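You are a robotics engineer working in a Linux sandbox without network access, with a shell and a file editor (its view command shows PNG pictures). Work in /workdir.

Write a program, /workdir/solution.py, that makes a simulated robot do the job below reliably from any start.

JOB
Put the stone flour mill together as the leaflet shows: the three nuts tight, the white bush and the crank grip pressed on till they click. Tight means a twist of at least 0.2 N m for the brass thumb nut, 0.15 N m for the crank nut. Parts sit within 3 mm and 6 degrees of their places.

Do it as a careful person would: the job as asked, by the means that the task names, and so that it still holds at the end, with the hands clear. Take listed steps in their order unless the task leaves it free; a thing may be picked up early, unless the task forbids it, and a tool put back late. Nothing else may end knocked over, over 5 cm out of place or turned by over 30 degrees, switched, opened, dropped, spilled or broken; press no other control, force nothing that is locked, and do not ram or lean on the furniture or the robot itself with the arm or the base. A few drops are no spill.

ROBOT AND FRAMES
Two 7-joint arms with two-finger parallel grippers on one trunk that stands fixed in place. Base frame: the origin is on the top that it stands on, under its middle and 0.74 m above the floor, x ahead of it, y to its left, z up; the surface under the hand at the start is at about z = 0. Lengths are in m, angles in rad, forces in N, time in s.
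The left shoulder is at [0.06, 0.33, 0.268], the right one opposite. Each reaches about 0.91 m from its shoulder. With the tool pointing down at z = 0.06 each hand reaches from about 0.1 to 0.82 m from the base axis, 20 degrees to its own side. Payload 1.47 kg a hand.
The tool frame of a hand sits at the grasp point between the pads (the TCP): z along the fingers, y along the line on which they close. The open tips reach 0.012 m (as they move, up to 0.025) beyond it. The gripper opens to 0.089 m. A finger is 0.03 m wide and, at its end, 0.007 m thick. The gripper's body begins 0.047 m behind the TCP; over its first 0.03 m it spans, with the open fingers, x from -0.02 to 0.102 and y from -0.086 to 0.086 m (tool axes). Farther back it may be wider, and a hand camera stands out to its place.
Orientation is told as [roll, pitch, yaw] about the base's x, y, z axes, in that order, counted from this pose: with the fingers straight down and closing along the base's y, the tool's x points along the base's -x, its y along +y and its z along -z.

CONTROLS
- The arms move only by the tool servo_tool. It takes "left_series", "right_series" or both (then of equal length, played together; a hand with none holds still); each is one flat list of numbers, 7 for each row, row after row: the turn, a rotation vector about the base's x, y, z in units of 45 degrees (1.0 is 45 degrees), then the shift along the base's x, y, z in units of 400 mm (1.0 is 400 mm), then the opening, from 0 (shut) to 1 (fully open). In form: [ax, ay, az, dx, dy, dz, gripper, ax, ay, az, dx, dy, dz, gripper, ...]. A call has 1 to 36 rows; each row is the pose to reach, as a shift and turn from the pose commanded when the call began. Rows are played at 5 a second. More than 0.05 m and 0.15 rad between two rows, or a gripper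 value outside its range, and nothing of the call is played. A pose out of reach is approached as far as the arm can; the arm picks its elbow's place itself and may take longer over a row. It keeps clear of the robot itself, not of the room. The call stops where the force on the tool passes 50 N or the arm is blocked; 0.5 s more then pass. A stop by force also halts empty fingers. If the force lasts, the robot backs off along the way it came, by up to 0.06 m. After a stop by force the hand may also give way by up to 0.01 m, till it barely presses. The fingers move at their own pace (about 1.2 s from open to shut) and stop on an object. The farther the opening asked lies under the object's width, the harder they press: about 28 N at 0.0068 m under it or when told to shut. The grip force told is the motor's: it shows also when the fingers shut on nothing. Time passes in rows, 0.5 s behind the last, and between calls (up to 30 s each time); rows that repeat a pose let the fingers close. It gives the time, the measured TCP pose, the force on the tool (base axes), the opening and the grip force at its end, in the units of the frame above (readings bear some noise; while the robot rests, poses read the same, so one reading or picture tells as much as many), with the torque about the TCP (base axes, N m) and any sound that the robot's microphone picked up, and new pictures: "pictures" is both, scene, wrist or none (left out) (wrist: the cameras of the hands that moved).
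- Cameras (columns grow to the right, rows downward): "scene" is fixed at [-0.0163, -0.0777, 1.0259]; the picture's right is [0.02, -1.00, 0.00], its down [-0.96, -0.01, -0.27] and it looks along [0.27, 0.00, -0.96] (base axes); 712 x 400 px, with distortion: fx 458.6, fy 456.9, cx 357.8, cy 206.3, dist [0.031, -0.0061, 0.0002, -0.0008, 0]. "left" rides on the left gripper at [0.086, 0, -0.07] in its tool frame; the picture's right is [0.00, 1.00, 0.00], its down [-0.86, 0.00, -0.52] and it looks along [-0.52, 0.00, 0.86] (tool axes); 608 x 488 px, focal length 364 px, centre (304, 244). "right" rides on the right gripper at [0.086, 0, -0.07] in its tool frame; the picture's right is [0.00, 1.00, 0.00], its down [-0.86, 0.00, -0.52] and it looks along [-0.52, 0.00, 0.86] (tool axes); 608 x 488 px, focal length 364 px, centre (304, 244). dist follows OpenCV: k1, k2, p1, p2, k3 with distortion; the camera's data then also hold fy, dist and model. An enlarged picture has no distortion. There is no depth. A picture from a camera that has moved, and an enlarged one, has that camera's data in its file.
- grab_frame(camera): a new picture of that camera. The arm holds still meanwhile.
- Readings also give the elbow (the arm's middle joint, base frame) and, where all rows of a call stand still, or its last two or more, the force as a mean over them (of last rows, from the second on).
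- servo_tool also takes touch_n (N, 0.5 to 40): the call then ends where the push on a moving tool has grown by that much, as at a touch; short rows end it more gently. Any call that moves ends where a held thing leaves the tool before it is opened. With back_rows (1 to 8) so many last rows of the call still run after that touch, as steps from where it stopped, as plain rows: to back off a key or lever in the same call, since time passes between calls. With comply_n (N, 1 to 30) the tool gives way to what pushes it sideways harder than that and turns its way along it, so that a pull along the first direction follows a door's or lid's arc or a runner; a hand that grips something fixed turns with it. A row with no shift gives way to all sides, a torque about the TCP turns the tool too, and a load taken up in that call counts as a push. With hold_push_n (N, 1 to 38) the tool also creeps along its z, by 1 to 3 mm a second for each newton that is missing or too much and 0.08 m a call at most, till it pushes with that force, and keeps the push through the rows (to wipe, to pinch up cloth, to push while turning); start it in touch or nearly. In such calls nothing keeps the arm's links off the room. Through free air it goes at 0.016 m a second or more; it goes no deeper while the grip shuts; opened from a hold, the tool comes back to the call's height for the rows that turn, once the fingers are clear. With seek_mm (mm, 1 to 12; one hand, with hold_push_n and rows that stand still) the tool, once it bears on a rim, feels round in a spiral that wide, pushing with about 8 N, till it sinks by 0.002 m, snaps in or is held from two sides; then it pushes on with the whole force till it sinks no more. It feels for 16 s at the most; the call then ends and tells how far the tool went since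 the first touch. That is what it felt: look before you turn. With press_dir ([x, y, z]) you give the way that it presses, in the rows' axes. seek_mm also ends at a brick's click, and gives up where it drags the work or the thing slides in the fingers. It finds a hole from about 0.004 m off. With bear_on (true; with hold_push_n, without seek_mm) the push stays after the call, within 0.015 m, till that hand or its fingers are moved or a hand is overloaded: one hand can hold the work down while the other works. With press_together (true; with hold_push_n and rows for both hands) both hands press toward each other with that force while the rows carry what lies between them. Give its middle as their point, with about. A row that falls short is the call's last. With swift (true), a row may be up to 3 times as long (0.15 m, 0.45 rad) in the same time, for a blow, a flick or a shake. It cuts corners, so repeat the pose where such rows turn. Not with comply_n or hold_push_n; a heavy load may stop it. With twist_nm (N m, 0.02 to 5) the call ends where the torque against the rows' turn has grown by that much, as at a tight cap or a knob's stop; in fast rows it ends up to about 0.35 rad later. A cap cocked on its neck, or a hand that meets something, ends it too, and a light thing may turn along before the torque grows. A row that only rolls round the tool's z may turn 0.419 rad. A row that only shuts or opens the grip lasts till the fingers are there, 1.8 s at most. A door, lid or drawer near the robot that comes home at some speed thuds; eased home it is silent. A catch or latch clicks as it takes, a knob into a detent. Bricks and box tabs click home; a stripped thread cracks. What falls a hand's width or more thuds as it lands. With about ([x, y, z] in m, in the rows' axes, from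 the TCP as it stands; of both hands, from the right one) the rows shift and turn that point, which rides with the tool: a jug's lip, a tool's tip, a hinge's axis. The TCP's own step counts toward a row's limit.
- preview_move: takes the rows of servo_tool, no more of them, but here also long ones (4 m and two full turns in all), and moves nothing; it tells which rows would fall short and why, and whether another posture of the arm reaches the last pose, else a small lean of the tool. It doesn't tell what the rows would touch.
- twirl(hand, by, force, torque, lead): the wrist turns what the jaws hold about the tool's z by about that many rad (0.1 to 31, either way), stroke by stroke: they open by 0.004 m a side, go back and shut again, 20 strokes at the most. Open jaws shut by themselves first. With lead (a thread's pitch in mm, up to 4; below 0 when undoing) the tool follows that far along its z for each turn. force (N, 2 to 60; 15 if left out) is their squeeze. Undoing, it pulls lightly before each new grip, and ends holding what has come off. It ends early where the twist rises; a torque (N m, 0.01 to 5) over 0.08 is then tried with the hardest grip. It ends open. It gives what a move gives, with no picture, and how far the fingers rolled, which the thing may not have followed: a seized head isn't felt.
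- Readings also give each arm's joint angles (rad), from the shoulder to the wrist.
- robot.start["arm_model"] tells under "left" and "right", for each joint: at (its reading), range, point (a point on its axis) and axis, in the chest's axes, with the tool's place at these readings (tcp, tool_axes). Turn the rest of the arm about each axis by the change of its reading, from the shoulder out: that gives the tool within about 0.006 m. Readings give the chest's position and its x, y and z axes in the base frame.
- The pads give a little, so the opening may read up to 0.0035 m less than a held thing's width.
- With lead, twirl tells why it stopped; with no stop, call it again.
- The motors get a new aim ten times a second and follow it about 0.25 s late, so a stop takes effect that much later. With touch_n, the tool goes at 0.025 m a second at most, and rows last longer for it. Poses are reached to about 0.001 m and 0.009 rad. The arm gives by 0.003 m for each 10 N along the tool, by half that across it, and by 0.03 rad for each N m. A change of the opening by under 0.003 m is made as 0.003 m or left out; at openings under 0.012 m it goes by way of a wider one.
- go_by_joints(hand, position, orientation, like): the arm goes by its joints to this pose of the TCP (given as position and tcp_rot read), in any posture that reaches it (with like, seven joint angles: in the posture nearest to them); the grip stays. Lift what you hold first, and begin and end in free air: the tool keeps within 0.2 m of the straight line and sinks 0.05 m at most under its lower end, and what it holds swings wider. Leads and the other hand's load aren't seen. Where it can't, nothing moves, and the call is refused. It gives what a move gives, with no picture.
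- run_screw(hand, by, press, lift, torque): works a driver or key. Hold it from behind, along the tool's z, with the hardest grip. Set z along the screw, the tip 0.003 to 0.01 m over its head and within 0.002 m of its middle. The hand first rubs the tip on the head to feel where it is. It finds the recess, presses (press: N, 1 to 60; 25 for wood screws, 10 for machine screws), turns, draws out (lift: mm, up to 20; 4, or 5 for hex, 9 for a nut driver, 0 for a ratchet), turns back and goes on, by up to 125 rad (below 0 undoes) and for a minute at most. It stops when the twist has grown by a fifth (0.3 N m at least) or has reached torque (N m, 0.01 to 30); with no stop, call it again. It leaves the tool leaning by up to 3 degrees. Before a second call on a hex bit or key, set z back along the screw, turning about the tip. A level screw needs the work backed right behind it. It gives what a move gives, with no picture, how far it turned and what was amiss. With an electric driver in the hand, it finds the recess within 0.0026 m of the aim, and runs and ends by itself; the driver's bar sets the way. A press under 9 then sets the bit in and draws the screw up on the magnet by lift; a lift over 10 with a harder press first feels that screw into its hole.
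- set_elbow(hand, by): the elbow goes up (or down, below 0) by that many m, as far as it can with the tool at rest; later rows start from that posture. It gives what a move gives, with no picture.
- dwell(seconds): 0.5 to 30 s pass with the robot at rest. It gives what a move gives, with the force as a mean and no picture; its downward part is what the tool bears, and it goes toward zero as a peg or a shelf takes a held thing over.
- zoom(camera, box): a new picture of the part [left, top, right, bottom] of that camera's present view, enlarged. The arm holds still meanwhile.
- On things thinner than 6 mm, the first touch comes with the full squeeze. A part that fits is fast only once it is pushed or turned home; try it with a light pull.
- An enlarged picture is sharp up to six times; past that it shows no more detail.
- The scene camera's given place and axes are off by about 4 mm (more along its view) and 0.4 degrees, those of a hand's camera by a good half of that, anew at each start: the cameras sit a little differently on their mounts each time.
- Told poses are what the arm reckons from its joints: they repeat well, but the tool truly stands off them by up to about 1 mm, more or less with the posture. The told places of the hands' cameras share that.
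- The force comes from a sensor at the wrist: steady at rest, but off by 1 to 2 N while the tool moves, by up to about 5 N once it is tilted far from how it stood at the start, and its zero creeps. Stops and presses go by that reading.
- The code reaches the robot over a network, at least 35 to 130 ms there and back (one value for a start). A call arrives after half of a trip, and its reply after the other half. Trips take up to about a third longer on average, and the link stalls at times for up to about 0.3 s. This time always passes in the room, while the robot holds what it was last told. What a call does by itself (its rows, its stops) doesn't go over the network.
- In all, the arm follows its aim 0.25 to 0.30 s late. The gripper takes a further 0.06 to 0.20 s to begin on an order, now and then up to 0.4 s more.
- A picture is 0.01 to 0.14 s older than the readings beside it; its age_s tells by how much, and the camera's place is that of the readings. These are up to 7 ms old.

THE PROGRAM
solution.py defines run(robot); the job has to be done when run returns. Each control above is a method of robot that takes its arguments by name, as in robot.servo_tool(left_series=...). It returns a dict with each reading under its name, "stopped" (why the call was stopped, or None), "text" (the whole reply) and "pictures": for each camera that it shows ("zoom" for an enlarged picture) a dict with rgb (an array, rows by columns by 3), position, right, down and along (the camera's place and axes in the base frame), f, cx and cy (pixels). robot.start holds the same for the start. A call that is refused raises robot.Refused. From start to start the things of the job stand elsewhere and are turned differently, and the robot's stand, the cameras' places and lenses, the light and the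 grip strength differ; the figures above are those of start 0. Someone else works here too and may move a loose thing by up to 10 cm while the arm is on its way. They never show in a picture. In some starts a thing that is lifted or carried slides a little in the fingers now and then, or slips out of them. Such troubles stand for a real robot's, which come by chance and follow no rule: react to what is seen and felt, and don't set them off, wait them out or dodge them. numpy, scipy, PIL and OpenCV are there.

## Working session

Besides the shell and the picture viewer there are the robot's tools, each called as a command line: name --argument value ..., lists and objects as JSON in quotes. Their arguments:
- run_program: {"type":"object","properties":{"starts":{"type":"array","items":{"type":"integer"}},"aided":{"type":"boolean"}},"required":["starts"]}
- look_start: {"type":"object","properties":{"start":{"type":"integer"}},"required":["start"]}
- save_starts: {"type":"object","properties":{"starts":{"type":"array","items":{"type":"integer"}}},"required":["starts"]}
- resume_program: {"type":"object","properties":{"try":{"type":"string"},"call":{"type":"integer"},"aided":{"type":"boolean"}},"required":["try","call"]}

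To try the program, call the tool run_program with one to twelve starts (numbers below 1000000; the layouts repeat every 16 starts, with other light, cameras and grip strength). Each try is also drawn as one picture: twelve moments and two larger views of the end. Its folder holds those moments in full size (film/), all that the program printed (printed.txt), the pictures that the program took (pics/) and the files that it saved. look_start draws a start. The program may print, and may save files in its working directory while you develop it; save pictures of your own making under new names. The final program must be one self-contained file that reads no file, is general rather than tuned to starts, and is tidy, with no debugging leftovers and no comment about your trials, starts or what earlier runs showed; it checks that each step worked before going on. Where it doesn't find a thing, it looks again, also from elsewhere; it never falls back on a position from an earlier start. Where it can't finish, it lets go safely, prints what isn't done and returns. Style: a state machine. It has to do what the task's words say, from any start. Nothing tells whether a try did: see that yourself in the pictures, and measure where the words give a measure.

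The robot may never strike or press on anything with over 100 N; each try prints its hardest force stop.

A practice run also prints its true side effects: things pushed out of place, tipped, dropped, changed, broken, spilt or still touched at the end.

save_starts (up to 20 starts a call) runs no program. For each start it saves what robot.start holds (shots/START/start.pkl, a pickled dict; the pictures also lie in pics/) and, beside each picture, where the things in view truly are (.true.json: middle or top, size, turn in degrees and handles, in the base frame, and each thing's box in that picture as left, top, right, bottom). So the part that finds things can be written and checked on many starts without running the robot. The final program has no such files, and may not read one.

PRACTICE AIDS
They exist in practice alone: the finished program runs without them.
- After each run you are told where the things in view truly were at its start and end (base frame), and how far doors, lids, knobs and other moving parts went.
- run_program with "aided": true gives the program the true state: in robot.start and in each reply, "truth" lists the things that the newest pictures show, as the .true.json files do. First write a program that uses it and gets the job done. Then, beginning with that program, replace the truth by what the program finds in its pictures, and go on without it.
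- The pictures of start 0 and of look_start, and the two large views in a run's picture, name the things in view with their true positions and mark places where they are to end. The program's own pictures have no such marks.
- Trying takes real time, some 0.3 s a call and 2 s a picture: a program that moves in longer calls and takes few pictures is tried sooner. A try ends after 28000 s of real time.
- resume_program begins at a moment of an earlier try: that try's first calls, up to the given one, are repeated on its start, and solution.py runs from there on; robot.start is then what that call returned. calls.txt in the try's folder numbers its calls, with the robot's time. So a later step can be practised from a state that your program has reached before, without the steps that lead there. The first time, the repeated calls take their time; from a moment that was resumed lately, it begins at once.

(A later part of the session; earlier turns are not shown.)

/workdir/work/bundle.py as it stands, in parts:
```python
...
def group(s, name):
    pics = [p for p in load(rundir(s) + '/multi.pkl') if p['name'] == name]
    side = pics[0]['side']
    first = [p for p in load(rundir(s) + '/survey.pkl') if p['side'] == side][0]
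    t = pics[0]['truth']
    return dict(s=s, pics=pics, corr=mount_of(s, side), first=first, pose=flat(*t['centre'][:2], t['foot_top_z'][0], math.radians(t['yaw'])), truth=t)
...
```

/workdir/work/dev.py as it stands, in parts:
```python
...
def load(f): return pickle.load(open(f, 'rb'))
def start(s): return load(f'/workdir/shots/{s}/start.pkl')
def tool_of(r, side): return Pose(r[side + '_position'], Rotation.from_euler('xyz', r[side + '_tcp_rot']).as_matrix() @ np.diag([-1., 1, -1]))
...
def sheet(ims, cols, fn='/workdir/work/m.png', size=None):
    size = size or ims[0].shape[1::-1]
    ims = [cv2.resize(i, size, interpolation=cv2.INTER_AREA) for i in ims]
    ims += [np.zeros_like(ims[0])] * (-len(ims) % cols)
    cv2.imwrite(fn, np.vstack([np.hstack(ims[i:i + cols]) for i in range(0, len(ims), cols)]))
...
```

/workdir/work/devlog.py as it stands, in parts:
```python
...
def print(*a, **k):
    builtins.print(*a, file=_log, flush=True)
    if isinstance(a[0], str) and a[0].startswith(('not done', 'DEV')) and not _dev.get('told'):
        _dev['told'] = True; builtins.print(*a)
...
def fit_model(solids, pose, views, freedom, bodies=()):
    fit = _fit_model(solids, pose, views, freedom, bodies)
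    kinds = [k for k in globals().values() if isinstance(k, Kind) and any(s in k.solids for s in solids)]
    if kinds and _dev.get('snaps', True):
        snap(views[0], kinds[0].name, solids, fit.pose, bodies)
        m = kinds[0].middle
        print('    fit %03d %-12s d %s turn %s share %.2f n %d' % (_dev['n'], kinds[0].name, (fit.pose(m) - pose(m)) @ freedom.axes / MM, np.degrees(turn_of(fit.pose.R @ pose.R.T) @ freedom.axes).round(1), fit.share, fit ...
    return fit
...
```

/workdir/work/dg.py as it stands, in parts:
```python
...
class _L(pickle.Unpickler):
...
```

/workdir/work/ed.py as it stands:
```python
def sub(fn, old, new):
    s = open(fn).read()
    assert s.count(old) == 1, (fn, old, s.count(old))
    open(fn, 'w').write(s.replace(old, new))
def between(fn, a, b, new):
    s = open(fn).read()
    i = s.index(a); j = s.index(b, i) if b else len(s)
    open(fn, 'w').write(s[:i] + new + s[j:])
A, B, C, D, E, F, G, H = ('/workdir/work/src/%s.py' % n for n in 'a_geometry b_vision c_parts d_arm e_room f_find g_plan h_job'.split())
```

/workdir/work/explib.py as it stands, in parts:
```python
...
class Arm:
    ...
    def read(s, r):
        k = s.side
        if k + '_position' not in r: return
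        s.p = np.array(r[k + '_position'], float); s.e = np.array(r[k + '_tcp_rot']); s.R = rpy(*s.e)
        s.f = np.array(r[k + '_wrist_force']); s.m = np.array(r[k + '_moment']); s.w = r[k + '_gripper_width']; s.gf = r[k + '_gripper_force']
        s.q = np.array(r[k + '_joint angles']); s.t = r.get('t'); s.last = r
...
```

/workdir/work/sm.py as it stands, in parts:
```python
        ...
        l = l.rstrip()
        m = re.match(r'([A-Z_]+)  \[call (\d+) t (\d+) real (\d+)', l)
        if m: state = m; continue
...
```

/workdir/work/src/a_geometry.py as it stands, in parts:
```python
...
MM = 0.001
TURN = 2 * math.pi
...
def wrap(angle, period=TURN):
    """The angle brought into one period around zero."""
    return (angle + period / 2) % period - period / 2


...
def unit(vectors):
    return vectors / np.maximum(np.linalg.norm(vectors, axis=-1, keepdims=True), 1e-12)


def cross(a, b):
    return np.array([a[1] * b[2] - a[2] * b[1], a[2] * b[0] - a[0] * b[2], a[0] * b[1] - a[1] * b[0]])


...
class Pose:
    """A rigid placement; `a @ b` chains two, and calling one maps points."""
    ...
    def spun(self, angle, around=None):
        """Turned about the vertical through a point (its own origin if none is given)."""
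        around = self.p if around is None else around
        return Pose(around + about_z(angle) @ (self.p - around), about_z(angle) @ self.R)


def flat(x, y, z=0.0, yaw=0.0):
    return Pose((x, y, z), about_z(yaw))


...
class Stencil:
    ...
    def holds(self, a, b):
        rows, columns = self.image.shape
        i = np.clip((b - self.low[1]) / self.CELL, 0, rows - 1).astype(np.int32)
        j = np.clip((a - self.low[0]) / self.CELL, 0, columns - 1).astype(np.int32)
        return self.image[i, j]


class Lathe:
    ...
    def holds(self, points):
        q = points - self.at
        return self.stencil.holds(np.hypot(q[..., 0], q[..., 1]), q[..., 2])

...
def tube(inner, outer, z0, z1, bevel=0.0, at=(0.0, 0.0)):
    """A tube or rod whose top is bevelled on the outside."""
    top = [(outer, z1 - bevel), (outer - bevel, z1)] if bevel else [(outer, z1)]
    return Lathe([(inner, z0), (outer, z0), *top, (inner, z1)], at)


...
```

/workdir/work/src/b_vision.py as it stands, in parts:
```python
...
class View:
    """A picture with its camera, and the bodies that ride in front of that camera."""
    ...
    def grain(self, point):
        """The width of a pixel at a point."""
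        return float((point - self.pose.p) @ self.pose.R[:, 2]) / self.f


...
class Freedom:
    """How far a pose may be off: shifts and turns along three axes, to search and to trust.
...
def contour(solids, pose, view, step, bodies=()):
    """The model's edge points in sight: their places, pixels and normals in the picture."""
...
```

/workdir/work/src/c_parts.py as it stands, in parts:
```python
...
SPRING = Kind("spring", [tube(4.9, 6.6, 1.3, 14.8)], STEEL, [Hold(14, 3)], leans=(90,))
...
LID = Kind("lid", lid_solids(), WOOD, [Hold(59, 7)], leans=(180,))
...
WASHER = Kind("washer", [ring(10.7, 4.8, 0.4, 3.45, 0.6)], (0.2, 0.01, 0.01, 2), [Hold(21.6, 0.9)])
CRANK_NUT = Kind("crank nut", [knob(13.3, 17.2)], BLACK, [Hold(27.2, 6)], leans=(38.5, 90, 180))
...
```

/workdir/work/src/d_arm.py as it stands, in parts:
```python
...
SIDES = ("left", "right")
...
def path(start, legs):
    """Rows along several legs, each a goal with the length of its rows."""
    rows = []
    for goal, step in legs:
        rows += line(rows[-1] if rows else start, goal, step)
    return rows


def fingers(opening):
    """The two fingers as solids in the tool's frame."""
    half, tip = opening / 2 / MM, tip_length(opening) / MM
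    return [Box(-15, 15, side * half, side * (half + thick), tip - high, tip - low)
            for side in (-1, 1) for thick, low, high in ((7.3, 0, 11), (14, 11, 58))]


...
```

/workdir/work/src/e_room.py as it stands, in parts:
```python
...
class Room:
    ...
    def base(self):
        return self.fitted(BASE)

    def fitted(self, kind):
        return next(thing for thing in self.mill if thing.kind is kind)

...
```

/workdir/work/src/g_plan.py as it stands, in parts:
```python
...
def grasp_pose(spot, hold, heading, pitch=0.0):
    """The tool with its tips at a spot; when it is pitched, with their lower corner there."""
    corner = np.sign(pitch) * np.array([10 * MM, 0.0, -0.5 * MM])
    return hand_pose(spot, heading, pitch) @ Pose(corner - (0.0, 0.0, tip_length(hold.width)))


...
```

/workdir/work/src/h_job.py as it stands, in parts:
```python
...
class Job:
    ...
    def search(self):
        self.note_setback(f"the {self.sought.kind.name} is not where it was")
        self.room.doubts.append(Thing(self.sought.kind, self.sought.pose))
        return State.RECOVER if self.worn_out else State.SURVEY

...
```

View /workdir/work/m.png

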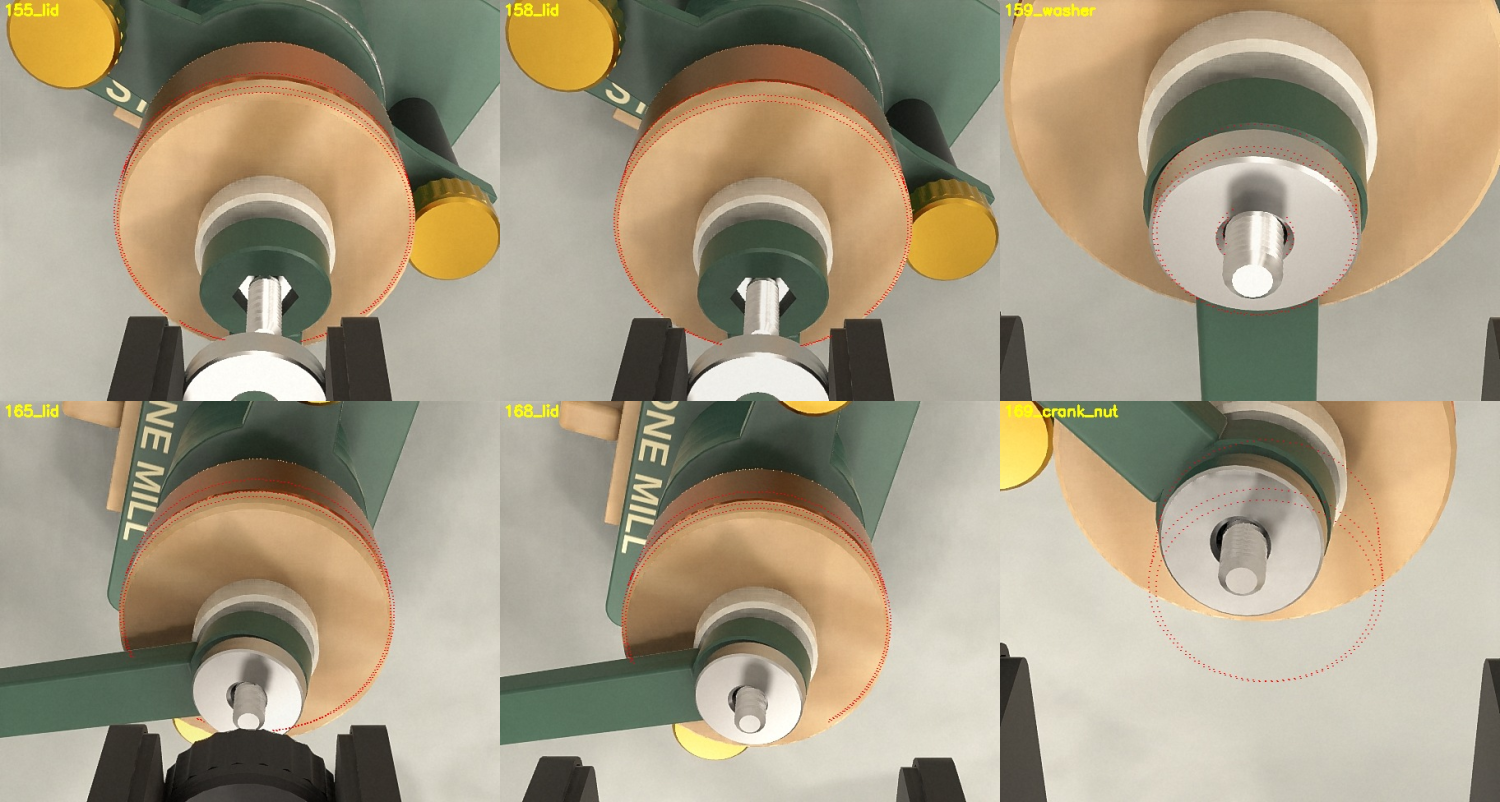

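```bash
cd /workdir/work; cat rs.py | head -60; cat t31.py | head -40; ls ../runs/037_start90/pics | sed -n '400,420p'; cat ../runs/037_start90/pics/$(ls ../runs/037_start90/pics | grep zoom.json | tail -1); sed -n '488,492p' ../runs/037_start90/calls.txt | cut -c1-200
```

```text
"""re-survey from saved pictures"""
from dg import *
from dg import _L
import json
def shots_of(run, first, last, job):
    s = int(run.split('start')[1]); st = start(s % 16); shots = []
    for f in sorted(glob.glob('/workdir/runs/%s/pics/*.json' % run), key=lambda f: int(f.split('/')[-1].split('_')[0])):
        n, side = f.split('/')[-1][:-5].split('_')[:2]
        if side not in SIDES or not first <= int(n) <= last: continue
        c = json.load(open(f)); arm = job.arms[SIDES.index(side)]
        cam = lambda c: Pose(np.array(c['position']), np.column_stack([c['right'], c['down'], c['along']]))
        told = tool_of(st, side).inverse @ cam(st['pictures'][side])
        tool = cam(c) @ told.inverse; U, _, V = np.linalg.svd(tool.R); tool = Pose(tool.p, U @ V)
        c['rgb'] = cv2.imread(f[:-5] + '.png')[:, :, ::-1]
        links = [np.linspace(a.shoulder * (1, 1, 0), a.shoulder, 9) for a in job.arms] + [arm.frames(arm.posture(tool)[0])[1]]
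        shots.append(Shot(View(c, tool @ arm.mount, [(fingers(OPEN), tool)]), arm.grey, np.vstack(links)))
    return shots
def explain(thing, shots):
    kind = thing.kind
    near = sorted((shot for shot in shots if shot.sight_of(thing) > 0.4), key=lambda shot: np.linalg.norm(thing.middle - shot.view.pose.p) - shot.sight_of(thing))[:4]
    return [np.round((s.colour_of(thing) - kind.colour) / kind.shades, 1).tolist() for s in near]
def ranking(job, kind, shots, n=6, known=None):
    known = [t for t in job.room.things if t.kind is not kind] if known is None else known
    out = sorted(proposals(kind, known, True, shots), key=lambda p: -p[0])
    for score, t in out[:n]: print('  %.2f' % score, t.kind.name, (t.middle / MM).round(), 'lean %.0f' % math.degrees(t.pose.lean), explain(t, shots))
    return out
def overlay(things, shots, half=0.07):
    rows = []
    for t in things:
        near = sorted((shot for shot in shots if shot.sight_of(t) > 0.4), key=lambda shot: np.linalg.norm(t.middle - shot.view.pose.p) - shot.sight_of(t))[:4]; row = []
        for s in near:
            v = s.view; u0, v0 = v.project(t.middle); r = half / v.grain(t.middle); k = 150 / r
            M = np.array([[k, 0, 150 - k * u0], [0, k, 150 - k * v0]])
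            im = cv2.warpAffine(v.rgb[:, :, ::-1], M, (300, 300), flags=cv2.INTER_CUBIC)
            for p in contour(t.kind.solids, t.pose, v, 3 * MM)[1]: cv2.circle(im, tuple(int(round(x)) for x in M @ (*p, 1)), 1, (0, 0, 255), -1)
            row.append(im)
        rows.append(np.hstack(row + [np.zeros((300, 300, 3), np.uint8)] * (4 - len(row))))
    cv2.imwrite('/workdir/work/m.png', np.vstack(rows))
if __name__ == '__main__':
    show_these = []
    for run, call, a, b, kind in (('036_start9', 400, 473, 505, HOPPER), ('036_start12', 40, 152, 185, HOPPER), ('036_start7', 250, 388, 421, SHAFT)):
        fs = sorted(glob.glob('/workdir/runs/%s/states/*.pkl' % run), key=lambda f: float(os.path.basename(f).split('_')[0]))
        job = _L(open(fs[-1], 'rb')).load()[0]
        shots = shots_of(run, a, b, job); print(run, len(shots))
        out = ranking(job, kind, shots)
from rs import *
from dg import _L
def last_job(run):
    fs = sorted(glob.glob('/workdir/runs/%s/states/*.pkl' % run), key=lambda f: float(os.path.basename(f).split('_')[0]))
    return _L(open(fs[-1], 'rb')).load()[0]
if __name__ == '__main__':
    tops = []
    for run, a, b, kind in (('036_start9', 473, 505, HOPPER), ('036_start12', 152, 185, HOPPER), ('036_start7', 388, 421, SHAFT), ('036_start14', 514, 547, SHAFT)):
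        job = last_job(run); shots = shots_of(run, a, b, job); print(run, len(shots))
        out = ranking(job, kind, shots, 4)
        overlay([t for _, t in out[:2]], shots); tops.append(cv2.imread('m.png'))
    cv2.imwrite('m.png', cv2.resize(np.vstack([np.hstack([t[:300], t[300:]]) for t in tops]), None, fx=0.7, fy=0.7, interpolation=cv2.INTER_AREA))
696_zoom.png
698_zoom.json
698_zoom.png
699_zoom.json
699_zoom.png
707_left.json
707_left.png
711_zoom.json
711_zoom.png
713_zoom.json
713_zoom.png
715_zoom.json
715_zoom.png
749_zoom.json
749_zoom.png
751_zoom.json
751_zoom.png
759_zoom.json
759_zoom.png
762_zoom.json
762_zoom.png
{"position": [0.3988, -0.0194, 0.3455], "right": [-0.7198, -0.6942, 0.0017], "down": [-0.5937, 0.6169, 0.5167], "along": [-0.3598, 0.371, -0.8561], "f": 920.9, "cx": 245.7, "cy": 173.1, "age_s": 0.089}488 947.6 s servo_tool
489 947.7 s zoom
490 947.9 s zoom
491 948.2 s zoom
492 951.7 s servo_tool
```

```bash
cd /workdir/work; cat > zv.py <<'EOF'
"""views of saved zoom pictures, with the Job as it was"""
from rs import *
from dg import _L
import re
def jobs(run):
    out = {}
    for f in glob.glob('/workdir/runs/%s/states/*.pkl' % run):
        job, calls, n = _L(open(f, 'rb')).load(); out[calls] = job
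    return out
def job_at(all_jobs, call): return all_jobs[max(c for c in all_jobs if c <= call)]
def zoom_view(run, call, arm, width=0.02):
    st = start(int(run.split('start')[1]) % 16); f = '/workdir/runs/%s/pics/%03d_zoom' % (run, call)
    c = json.load(open(f + '.json')); c['rgb'] = cv2.imread(f + '.png')[:, :, ::-1]
    cam = lambda c: Pose(np.array(c['position']), np.column_stack([c['right'], c['down'], c['along']]))
    told = tool_of(st, arm.side).inverse @ cam(st['pictures'][arm.side])
    tool = cam(c) @ told.inverse; U, _, V = np.linalg.svd(tool.R); tool = Pose(tool.p, U @ V)
    return View(c, tool @ arm.mount, [(fingers(width), tool)]), tool
def drawn(view, solids, pose, bodies=(), tag=''):
    im = view.rgb[:, :, ::-1].copy()
    for u, v in contour(solids, pose, view, max(0.5e-3, 4 * view.grain(pose.p)), bodies)[1]: cv2.circle(im, (int(round(u)), int(round(v))), 1, (0, 0, 255), -1)
    cv2.putText(im, tag, (4, 20), 0, 0.7, (0, 255, 255), 2); return im
def aligns(run, names):
    lines = open('/workdir/runs/%s/log.txt' % run).read().split('\n'); kind = None
    for i, l in enumerate(lines):
        m = re.match(r'  errand (.*) (left|right) from', l)
        if m: kind, side = m.groups()
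        if l.startswith('INSERT') and kind in names:
            j = next(k for k in range(i + 1, len(lines)) if lines[k].startswith('    at '))
            yield kind, side, int(re.search(r'call (\d+)', l).group(1)), lines[i - 1], any('stuck' in x for x in lines[i:j]), lines[j]
EOF
cat > t40.py <<'EOF'
from zv import *
import sys
ims = []
for run in sorted(os.path.basename(p) for p in glob.glob('/workdir/runs/037_start*') if os.path.isdir(p)):
    J = None
    for kind, side, call, lidline, stuck, at in aligns(run, ('washer', 'crank nut')):
        J = J or jobs(run); job = job_at(J, call); arm = job.arms[SIDES.index(side)]; room = job.room
        K = WASHER if kind == 'washer' else CRANK_NUT
        view, tool = zoom_view(run, call, arm, K.holds[0].width)
        held = (K.solids, tool @ grasp_pose(K.holds[0].spot, K.holds[0], 0.0).inverse)
        lid = room.fitted(LID); guess = flat(*lid.pose.p[:2])
        fr = Freedom((4 * MM, 4 * MM, 0), (5 * MM, 5 * MM, 0, 0, 0, 0))
        others = [(t.kind.solids, t.pose) for t in room.mill if t.kind is not LID]
        f0 = fit_model(LID.solids, lid.pose, [view], fr, others + [held])
        out = []
        for name, solids, bodies in (
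            ('all', [tube(0, 13.25, 165.8, 174.2, 0.85), tube(0, 11.9, 175.8, 183.5), tube(0, 3, 184.1, 198.1, 1.0)] + [tube(0, 10.7, 183.7, 188.5, 0.4)] * (K is CRANK_NUT), [held]),
            ('tip', [tube(0, 3, 189, 198.1, 1.0)], [held])):
            f = fit_model(solids, guess, [view], fr, bodies)
            out.append('%s %s %.2f/%d' % (name, ((f.pose.p - f0.pose.p) @ tool.R / MM)[:2].round(1), f.share, f.count))
            if name == 'all': ims.append(drawn(view, solids, f.pose, bodies, run[-2:] + ' ' + kind))
        print(run[-2:], '%-9s' % kind, 'lid %.2f' % f0.share, *out, 'STUCK' * stuck, flush=True)
sheet(ims[:12], 4, size=(400, 321))
EOF
python3 t40.py
```

```text
86 washer    lid 0.00 all [29.6 -0.7] 0.00/0 tip [29.6 -0.7] 0.00/0 Traceback (most recent call last):
  File "/workdir/work/t40.py", line 9, in <module>
    view, tool = zoom_view(run, call, arm, K.holds[0].width)
                 ~~~~~~~~~^^^^^^^^^^^^^^^^^^^^^^^^^^^^^^^^^^
  File "/workdir/work/zv.py", line 13, in zoom_view
    c = json.load(open(f + '.json')); c['rgb'] = cv2.imread(f + '.png')[:, :, ::-1]
                  ~~~~^^^^^^^^^^^^^
FileNotFoundError: [Errno 2] No such file or directory: '/workdir/runs/037_start86/pics/620_zoom.json'
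```

```bash
cd /workdir/work; ls ../runs/037_start90/pics | grep -E '^4[89].*json' | tr '\n' ' '; echo; ls ../runs/037_start86/pics | grep -E '^6[012].*json' | tr '\n' ' '; echo; sed -n '612,622p' ../runs/037_start86/calls.txt; grep -c json <(ls ../runs/037_start86/pics); grep -c zoom ../runs/037_start86/calls.txt
```

```text
480_zoom.json 481_zoom.json 482_zoom.json 483_zoom.json 486_zoom.json 488_zoom.json 490_zoom.json 492_zoom.json 
601_zoom.json 604_zoom.json 608_zoom.json 611_zoom.json 616_zoom.json 617_zoom.json 618_zoom.json 621_zoom.json 
612 1110.9 s servo_tool
613 1110.9 s zoom
614 1112.2 s servo_tool
615 1113.9 s servo_tool
616 1115.9 s go_by_joints
617 1116.9 s servo_tool
618 1116.9 s zoom
619 1117.0 s zoom
620 1117.2 s zoom
621 1120.9 s servo_tool
622 1123.3 s servo_tool
226
173
```

```bash
cd /workdir/work; python3 - <<'EOF'
from ed import *
sub('zv.py', """f = '/workdir/runs/%s/pics/%03d_zoom' % (run, call)""", """calls = [int(l.split()[0]) for l in open('/workdir/runs/%s/calls.txt' % run) if l.strip().endswith('zoom')]
    files = sorted(glob.glob('/workdir/runs/%s/pics/*_zoom.json' % run), key=lambda f: int(f.split('/')[-1].split('_')[0])); assert len(files) == len(calls), (len(files), len(calls))
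    f = files[calls.index(call)][:-5]""")
EOF
python3 t40.py
```

```text
86 washer    lid 0.69 all [0.9 0.6] 0.60/473 tip [1.3 0.6] 0.80/145 
86 crank nut lid 0.68 all [0.9 0.4] 0.55/642 tip [1.  0.4] 0.83/145 
87 washer    lid 0.73 all [0.3 0.4] 0.60/474 tip [0.5 0.4] 0.86/145 
87 crank nut lid 0.81 all [-1.9  0.4] 0.53/639 tip [-1.1  0.4] 0.31/145 
88 washer    lid 0.71 all [-0.7  0.1] 0.63/452 tip [0.8 0.1] 0.69/132 STUCK
88 washer    lid 0.75 all [-0.  -0.2] 0.68/456 tip [ 2.5 -0.2] 0.60/145 
88 crank nut lid 0.68 all [-1.5  0. ] 0.57/602 tip [-0.5 -0.2] 0.79/122 
89 washer    lid 0.89 all [ 0.4 -0.4] 0.62/471 tip [ 0.5 -0.4] 0.94/144 
89 crank nut lid 0.85 all [-1.6  0.2] 0.62/604 tip [-0.2  0.2] 0.89/132 
90 washer    lid 0.36 all [-2.4 -0.3] 0.71/453 tip [-0.2 -0.3] 0.73/145 STUCK
90 washer    lid 0.44 all [-0.4 -0.9] 0.69/453 tip [ 2.4 -0.9] 0.69/145 
90 crank nut lid 0.40 all [-2.7 -0.8] 0.58/619 tip [-2.9 -1.3] 0.90/126 
90 crank nut lid 0.68 all [0.5 0.5] 0.55/635 tip [3.  0.1] 0.34/144 
91 washer    lid 0.68 all [ 0.8 -0.3] 0.57/463 tip [ 1.9 -0.1] 0.71/145 
91 crank nut lid 0.75 all [0.2 0.2] 0.55/612 tip [-0.4  0.4] 0.91/118 
92 washer    lid 0.72 all [ 0.6 -0.4] 0.65/422 tip [ 3.8 -0.4] 0.69/115 
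92 crank nut lid 0.67 all [-1.9 -0. ] 0.54/620 tip [-1.3 -0.5] 0.66/138 
93 washer    lid 0.72 all [-0.5 -0.4] 0.53/444 tip [ 2.  -0.6] 0.70/139 STUCK
93 washer    lid 0.55 all [-1.1  0.1] 0.60/417 tip [ 1.4 -1. ] 0.39/109 
93 crank nut lid 0.74 all [-2.9 -0.6] 0.55/573 tip [ 3.2 -1.1] 0.48/145 
94 washer    lid 0.69 all [ 0.7 -0. ] 0.59/474 tip [0.9 0. ] 0.88/145 
94 crank nut lid 0.69 all [0.2 0. ] 0.44/636 tip [0.5 0.3] 0.86/145 
95 washer    lid 0.76 all [ 1.2 -0.7] 0.62/474 tip [ 1.3 -0.7] 0.91/144 
95 crank nut lid 0.81 all [ 0.2 -1.1] 0.61/655 tip [-0.1 -1. ] 0.88/145 
```

View /workdir/work/m.png

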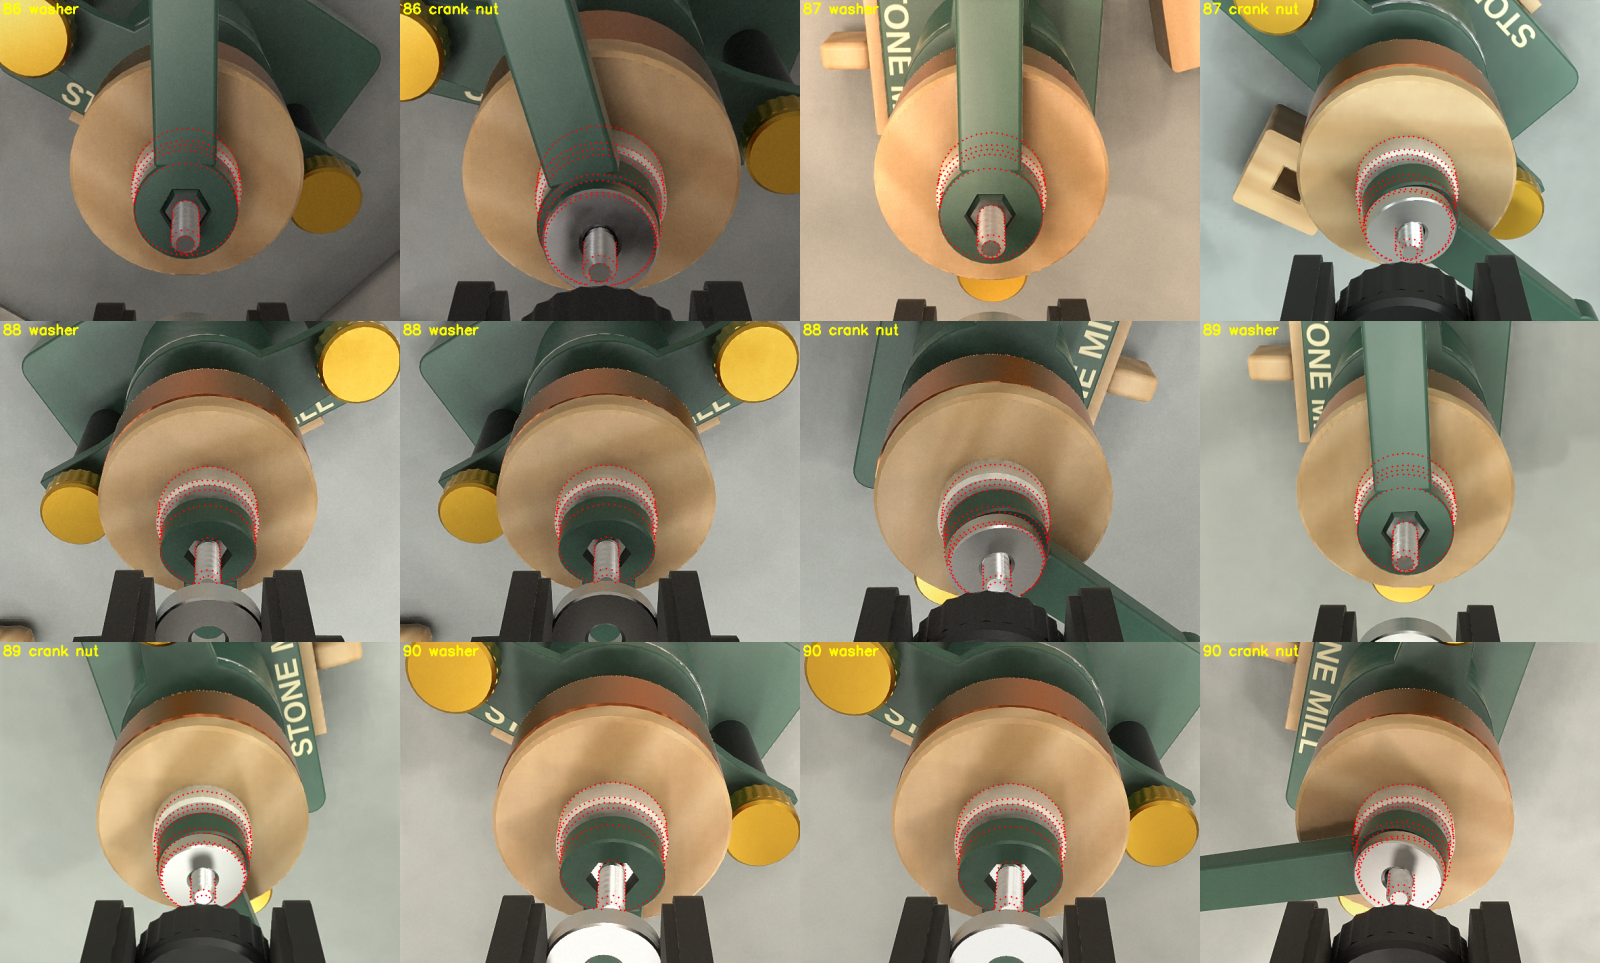

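```bash
cd /workdir/work; python3 - <<'EOF'
from dev import *
import glob
fs=[]
for r in ('84','86','89','92'):
    f=sorted(glob.glob('/workdir/runs/037_start%s/fits/*spring.jpg'%r)); fs+= [f[0], f[2]]
fs = fs[:6] + [glob.glob('/workdir/runs/037_start85/fits/%s_*'%n)[0] for n in ('086','089')]
sheet([cv2.imread(f) for f in fs], 4, size=(456,366))
EOF
grep -h "spring" ../runs/037_start9[0-5]/printed.txt | head -5; python3 - <<'EOF'
import json,glob
f=glob.glob('/workdir/shots/0/**/*scene*.true.json',recursive=True)[0]
d=json.load(open(f)); d = d if isinstance(d,list) else d.get('things',d)
for t in d:
    if any(w in str(t) for w in ('spring','nut','washer')): print(str(t)[:300])
EOF
```

```text
{'name': 'stone spring', 'centre': [0.182, 0.167, 0.008], 'size': [0.013, 0.013, 0.016], 'yaw': 134.0, 'tilt': 0, 'foot_top_z': [0.0, 0.017], 'box': [247, 236, 255, 244]}
{'name': 'crank washer', 'centre': [0.453, 0.235, 0.003], 'size': [0.021, 0.021, 0.005], 'yaw': -80.0, 'tilt': 0, 'foot_top_z': [0.0, 0.005], 'box': [228, 126, 238, 134]}
{'name': 'brass thumb nut', 'centre': [0.075, -0.087, 0.009], 'size': [0.025, 0.025, 0.017], 'yaw': 62.0, 'tilt': 0, 'foot_top_z': [0.0, 0.017], 'box': [357, 284, 369, 296]}
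```

View /workdir/work/m.png

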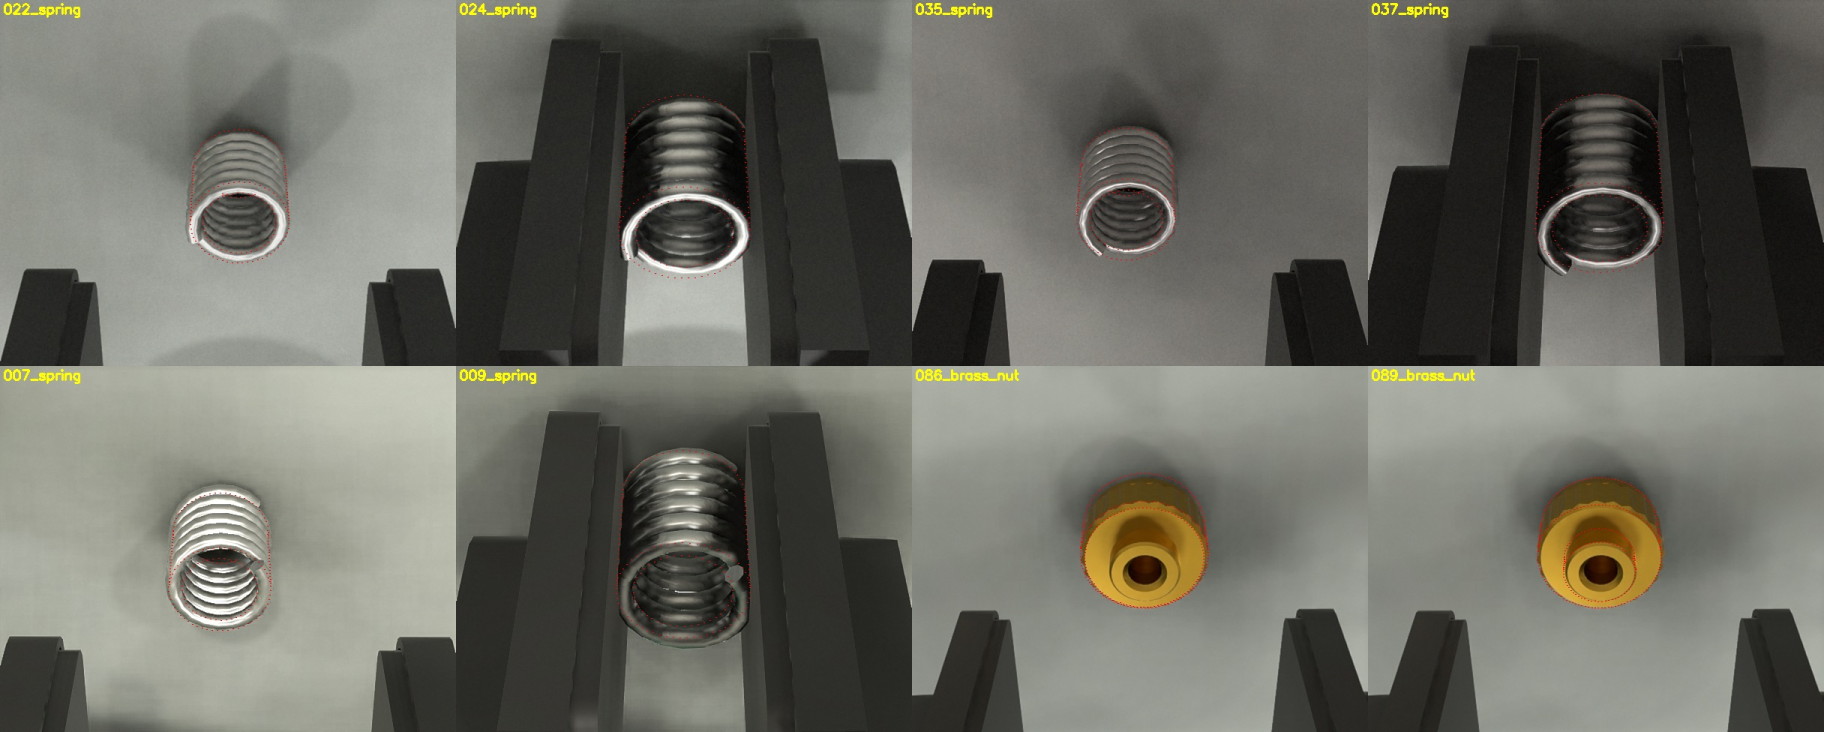

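```bash
cd /workdir/work; cat > t41.py <<'EOF'
import glob,re,sys
for run in sorted(p for pat in sys.argv[2:] for p in glob.glob('/workdir/runs/%s_start*/log.txt'%pat)):
    L=open(run).read().split('\n'); kind=None; out=[]
    for l in L:
        m=re.match(r'  errand (.*) (left|right) from.* to (SEAT)?',l)
        if m: kind=m.group(1) if m.group(3) else None
        if kind==sys.argv[1]:
            if l.startswith('    width'): out.append('off'+re.sub(r'\s+',' ',l.split('off')[1]))
            if l.startswith('    --'): out.append(re.sub(r'\s+',' ',l[7:].split('F')[0])+('S' if 'SEEK' in l else ''))
            if l.startswith('    at'): out.append('at'+re.sub(r'\s+',' ',l[6:].split('seat')[0]))
    print(run.split('/')[3][2:].replace('_start',':'),' '.join(out)[:230])
EOF
python3 t41.py spring 034 035 037
```

```text
5:72 off [-0.56 0.07 0.53] [0.02 0.09 2.9 ]  at [-0.15 -0.01 57.9 ] 
5:73 off [0.71 0.12 0.23] [-0.19 -0.18 23.8 ]  [ 0.11 0.34 23.7 ]  [ -0.8 -1.3 -21.2] S at [ 0.9 -0.76 57.51] 
5:74 off [-0.12 0.01 -0.07] [-0.17 -0.23 2.7 ]  at [ 0.04 0.28 57.7 ] 
5:75 off [-1.61 0. 0.14] [ 0.85 -0.07 23.3 ]  [-0.82 0.44 23.21]  [ -0.5 1.7 -21.1] S at [-0.25 -1.81 57.08] 
5:76 off [ 1.55 0.02 -0.87] [0.73 0.33 3.3 ]  at [-0.38 0.73 58.3 ] 
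5:77 off [-1.07 -0.26 -0.27] [0.75 0.77 2.8 ]  at [-0.77 0.83 57.8 ] 
5:78 off [-0.59 0.18 0.13] [-0.51 -0. 2.6 ]  at [ 0.01 -0.44 57.6 ] 
5:79 off [-1.09 0.02 0.14] [-0.08 0.37 23.7 ]  [ 0.21 -0.47 22.7 ]  [ -0.7 -1.9 -20.1] S at [ 0.44 1.46 57.58] 
5:80 off [-0.28 0.08 -0.47] [-0.72 0.55 23.6 ]  [ 0.24 0.23 23.8 ]  [ -1.1 -0.3 -21.4] S at [-1.32 0.76 57.4 ] 
5:81 off [ 0.07 -0.05 -0.37] [0.56 0.39 2.8 ]  at [-0.3 0.54 57.8 ] 
5:82 off [-0.5 -0.03 -0.26] [-0.23 0.45 24. ]  [ 0.12 -0.3 24.2 ]  [ -2.1 0.7 -21.6] S at [-2.17 0.03 57.6 ] 
5:83 off [-0.59 0.05 0.14] [ 0.61 0.16 23.5 ]  [-1.01 -0.53 3. ]  at [-0.17 0.59 58. ] 
7:84 off [-0.99 -0.04 -0.27] [ 0.65 -0.58 16.3 ]  [-0.01 0.02 16.1 ]  [-0.7 0.4 -1.4] S [ 0. 0.03 14.68]  at [ 0.19 0.5 131.38]  [ 0.31 -0.46 17.78]  [ 0.16 0.31 17.78]  [ 8.2 -0.9 -19.8] S at [ 0.95 8.32 53.02] 
7:85 off [-1.37 -0.25 0.43] [-0.44 0.29 24. ]  [ 0.11 0.12 23.7 ]  [ -0.8 -1.7 -20.9] S at [ 1.09 0.86 57.79] 
7:86 off [ 0.07 -0.04 0.03] [ 0.4 1.3 23.8]  [-1.1 -1.28 2.8 ]  at [-0.69 0.2 57.8 ] 
7:87 off [-0.73 0.02 -0.17] [-0.04 -0.49 2.7 ]  at [ 0.47 -0.03 57.7 ] 
7:88 off [ 0.04 -0.15 -0.66] [-0.42 0.84 2.8 ]  at [-0.86 -0.46 57.8 ] 
7:89 off [-0.45 -0.16 0.13] [ 0.31 0.08 24.3 ]  [-0.4 0.05 23.7 ]  [ -1.3 -2.2 -21.3] S at [ 1.43 -1.22 57.4 ] 
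7:90 off [-0.99 -0.07 -0.27] [-0.19 0.1 2.7 ]  at [ 0.23 -0.05 57.7 ] 
7:91 off [-0.96 0.01 -0.16] [0.09 0.28 2.7 ]  at [-0.12 -0.23 57.7 ] 
7:92 off [-0.5 -0.08 -0.27] [0.42 0.07 2.6 ]  at [-0.16 0.37 57.6 ] 
7:93 off [0.23 0.16 0.53] [0.21 0.63 2.7 ]  at [-0.56 0.27 57.7 ] 
7:94 off [ 0.01 -0.12 -0.27] [-0.44 -0.07 2.7 ]  at [-0. -0.34 57.7 ] 
7:95 off [-1.19 0.04 0.43] [-0.04 0.68 25.1 ]  [ 0.29 -0.22 23.2 ]  [-0.12 0.32 23. ]  [-0.2 -1.4 -6.6] S [ 0.01 0. 16.5 ]  at [ 0.14 0.46 131.11]  off [ 0.29 -0.24 -0.37] [0.18 0.54 2.9 ]  at [-0.22 -0.52 57.9 ] 
```

```bash
cd /workdir/work; cat > t42.py <<'EOF'
from zv import *
import sys, pickle
class Coil(Lathe):
    def __init__(self, radius, wire, z0, z1, turns, which):
        super().__init__([(radius - 0.4, z0 + 1), (radius + 0.4, z0 + 1), (radius + 0.4, z1 - 1.5), (radius - 0.4, z1 - 1.5)])
        self.R, self.w, self.z0, self.pitch, self.which = radius * MM, wire * MM, z0 * MM, (z1 - z0) * MM / turns, which
        self.low, self.high = np.array([-6.6, -6.6, 0]) * MM, np.array([6.6, 6.6, 16]) * MM
    def edges(self, eye, step):
        a = np.concatenate([np.linspace(k * TURN, (k + 1) * TURN, max(12, round(TURN * self.R / step)), endpoint=False) for k in self.which])
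        c, s = np.cos(a), np.sin(a)
        centre, ways = np.column_stack([self.R * c, self.R * s, self.z0 + self.pitch * a / TURN]), np.column_stack([-s, c, 0 * c])
        across = unit(np.cross(ways, centre - eye)) * self.w
        yield centre + across, ways
        yield centre - across, ways
def cases():
    out = []
    for run in sorted(os.path.basename(p) for p in glob.glob('/workdir/runs/03[57]_start*') if os.path.isdir(p)):
        L = open('/workdir/runs/%s/log.txt' % run).read().split('\n'); kind = None; J = None
        for i, l in enumerate(L):
            m = re.match(r'  errand (.*) (left|right) from.* to (SEAT)?', l)
            if m: kind, side = (m.group(1) if m.group(3) else None), m.group(2)
            if kind == 'spring' and l.startswith('GRASP'):
                call = int(re.search(r'call (\d+)', l).group(1)); J = J or jobs(run); job = job_at(J, call); arm = job.arms[SIDES.index(side)]
                zooms = [int(x.split()[0]) for x in open('/workdir/runs/%s/calls.txt' % run) if x.strip().endswith('zoom')]
                v0, t0 = zoom_view(run, call, arm, 0.03); v1, t1 = zoom_view(run, min(z for z in zooms if z > call), arm, 0.014)
                out.append((run, v0, v1, t1)); break
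    return out
if __name__ == '__main__':
    pickle.dump(cases(), open('/tmp/spring.pkl', 'wb'))
EOF
python3 t42.py; cat > t43.py <<'EOF'
from t42 import *
C = pickle.load(open('/tmp/spring.pkl', 'rb'))
def best_fit(solids, guess, view, search, phases):
    fr = Freedom((search, search, 0), (5 * MM, 5 * MM, 0, 0, 0, 0))
    return max((fit_model(solids, guess.spun(a), [view], fr) for a in phases), key=lambda f: f.share)
ims = []
S = [Coil(*map(float, sys.argv[1:5]), 7, (0, 6) if len(sys.argv) < 6 else range(7))]
rows = []
for run, v0, v1, tool in C:
    guess = flat(*tool.p[:2]); x = lambda f: ((f.pose.p - guess.p) @ tool.R / MM)[0]
    a0 = best_fit(SPRING.solids, guess, v0, 3 * MM, [0]); a1 = best_fit(SPRING.solids, guess, v1, 2 * MM, [0])
    b0 = best_fit(S, guess, v0, 3 * MM, np.arange(12) * TURN / 12); b1 = best_fit(S, guess, v1, 3 * MM, np.arange(12) * TURN / 12)
    print(run[-2:], 'tube %5.1f %5.1f  coil %5.1f %5.1f' % (x(a0), x(a1), x(b0), x(b1)), 'share %.2f %.2f' % (b0.share, b1.share), 'phase %4.0f %4.0f' % tuple(math.degrees(wrap(b.pose.yaw - tool.yaw)) for b in (b0, b1)))
    rows.append((x(a1) - x(a0), x(b1) - x(b0), b0.share, b1.share)); ims += [drawn(v1, S, b1.pose, (), run[-2:])]
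print(np.mean(rows, 0), np.std(rows, 0))
sheet([im[100:440, 150:460] for im in ims[:12]], 6, size=(300, 329))
EOF
time python3 t43.py 5.7 0.9 0.9 15.1
```

```text
72 tube   1.1   0.5  coil   0.9   0.6 share 0.90 0.89 phase  -75 -105
73 tube   1.8   1.4  coil   1.2   1.6 share 0.85 0.89 phase   60   30
74 tube   0.4   0.8  coil  -0.6   0.9 share 0.89 0.91 phase  120   -0
75 tube   0.8  -0.0  coil   0.6   0.5 share 0.87 0.91 phase  -75  -75
76 tube   1.3   1.2  coil   2.1   3.1 share 0.84 0.87 phase   45  -45
77 tube   0.2   1.4  coil   1.1   0.6 share 0.88 0.61 phase  -75  -45
78 tube   0.6   0.3  coil   0.9   0.1 share 0.87 0.88 phase -180  -60
79 tube   1.0  -0.0  coil   0.2   0.1 share 0.90 0.84 phase -105  -75
80 tube   0.0   0.3  coil   0.3   1.0 share 0.86 0.85 phase -120  -60
81 tube   0.9   1.1  coil   1.1   1.5 share 0.91 0.92 phase   30  -60
82 tube  -0.2   1.2  coil   1.3  -1.3 share 0.87 0.02 phase  -60 -150
83 tube   0.9   1.0  coil   1.0   0.8 share 0.87 0.89 phase -135  -15
84 tube  -0.3   0.1  coil  -0.1  -0.1 share 0.78 0.88 phase  -60  -60
85 tube   0.5  -0.1  coil   0.5  -0.3 share 0.86 0.88 phase  165  -75
86 tube   1.1   1.2  coil   1.7   1.8 share 0.81 0.89 phase  -15  -75
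87 tube   0.7   0.9  coil   0.7   1.0 share 0.84 0.91 phase -150  -90
88 tube   2.5   1.5  coil   1.9   1.8 share 0.94 0.90 phase -105 -105
89 tube   1.0   1.2  coil   0.8   1.3 share 0.89 0.90 phase -120 -120
90 tube  -0.1   0.0  coil   0.2   0.4 share 0.90 0.96 phase   -0  -60
91 tube   0.6   0.1  coil   0.6   0.4 share 0.86 0.91 phase -105  -45
92 tube   0.7   0.6  coil   1.4   1.2 share 0.87 0.91 phase -105  -75
93 tube   1.6   1.6  coil   1.6   1.1 share 0.90 0.67 phase  -75   15
94 tube   1.5   1.1  coil   1.4   1.2 share 0.89 0.88 phase  -90  -90
95 tube   1.0   0.5  coil   0.3  -0.4 share 0.91 0.84 phase -135   15
[-0.066 -0.093  0.873  0.834] [0.588 0.762 0.033 0.185]
real	0m14.702s
user	0m12.912s
sys	0m1.936s
```

View /workdir/work/m.png

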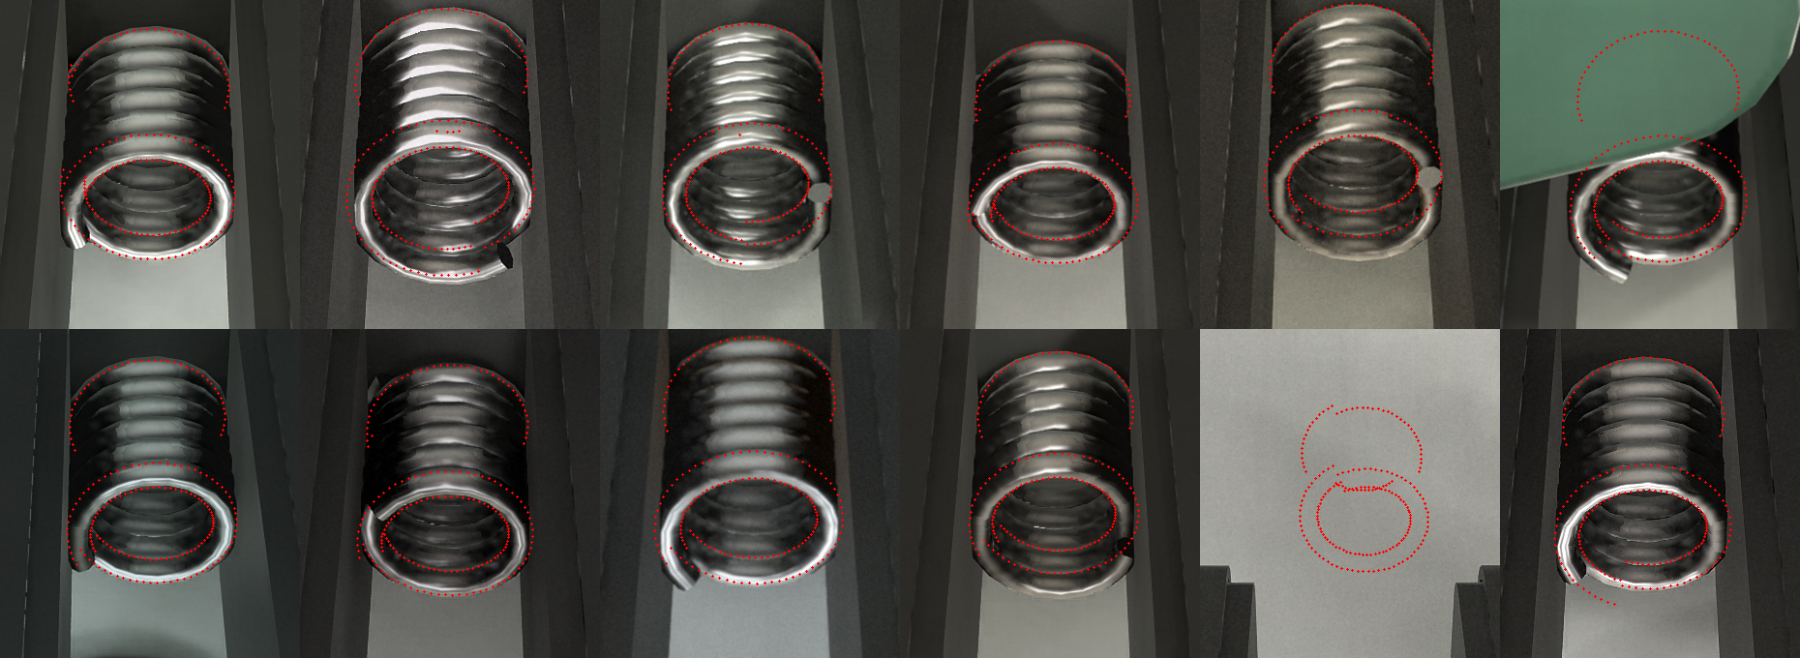

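```bash
cd /workdir/work; cat > t44.py <<'EOF'
from zv import *
import sys
name = sys.argv[1]; allv = []
for run in sorted(os.path.basename(p) for p in glob.glob('/workdir/runs/03[57]_start*') if os.path.isdir(p)):
    J = None; L = open('/workdir/runs/%s/log.txt' % run).read().split('\n')
    for kind, side, call, lidline, stuck, at in aligns(run, (name,)):
        J = J or jobs(run); job = job_at(J, call); arm = job.arms[SIDES.index(side)]
        view, tool = zoom_view(run, call, arm)
        p = np.array(at.split('[')[1].split(']')[0].split(), float); seat = np.array(at.split('[')[2].split(']')[0].split(), float)
        d = tool.R.T @ job.room.base.pose.R @ ((p - seat) * (1, 1, 0))
        i = next(k for k, l in enumerate(L) if l.startswith('INSERT  [call %d ' % call)); j = next(k for k in range(i, len(L)) if L[k].startswith('    at '))
        n = sum(l.startswith('    --') for l in L[i:j])
        if not stuck and abs(d[0]) < 4: allv.append(d[:2])
        if len(sys.argv) > 2: print(run[-2:], d[:2].round(1), n, 'STUCK' * stuck)
print(name, np.mean(allv, 0).round(2), np.std(allv, 0).round(2), len(allv))
EOF
python3 t44.py spring v | tr '\n' ';'; for k in "cork pad" "bed stone" pillar "brass nut"; do python3 t44.py "$k"; done
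```

```text
72 [-0.1 -0.1] 1 ;73 [-1.2  0.1] 3 ;74 [0.3 0.1] 1 ;75 [-1.4 -1.1] 3 ;76 [0.2 0.8] 1 ;77 [-1.1 -0.3] 1 ;78 [-0.4 -0.2] 1 ;79 [-1.5 -0. ] 3 ;80 [-1.5 -0.4] 3 ;81 [-0.4 -0.4] 1 ;82 [-2.2 -0. ] 3 ;83 [-0.5  0.3] 2 ;84 [0.5 0.1] 4 STUCK;84 [ 8.3 -1.2] 3 ;85 [-1.4  0.2] 3 ;86 [-0.5 -0.5] 2 ;87 [-0.5  0.1] 1 ;88 [-0.7 -0.7] 1 ;89 [-1.9  0.2] 3 ;90 [-0.1  0.2] 1 ;91 [-0.1 -0.2] 1 ;92 [0.1 0.4] 1 ;93 [-0.6 -0.1] 1 ;94 [-0.3 -0.2] 1 ;95 [-0.5 -0. ] 5 STUCK;95 [ 0.5 -0.2] 1 ;spring [-0.66 -0.1 ] [0.71 0.39] 23;cork pad [0.22 0.03] [0.38 0.41] 24
bed stone [ 0.48 -0.15] [0.4 0.5] 23
pillar [ 0.15 -0.1 ] [0.4  0.34] 46
brass nut [-0.01 -0.05] [0.48 0.38] 45
```

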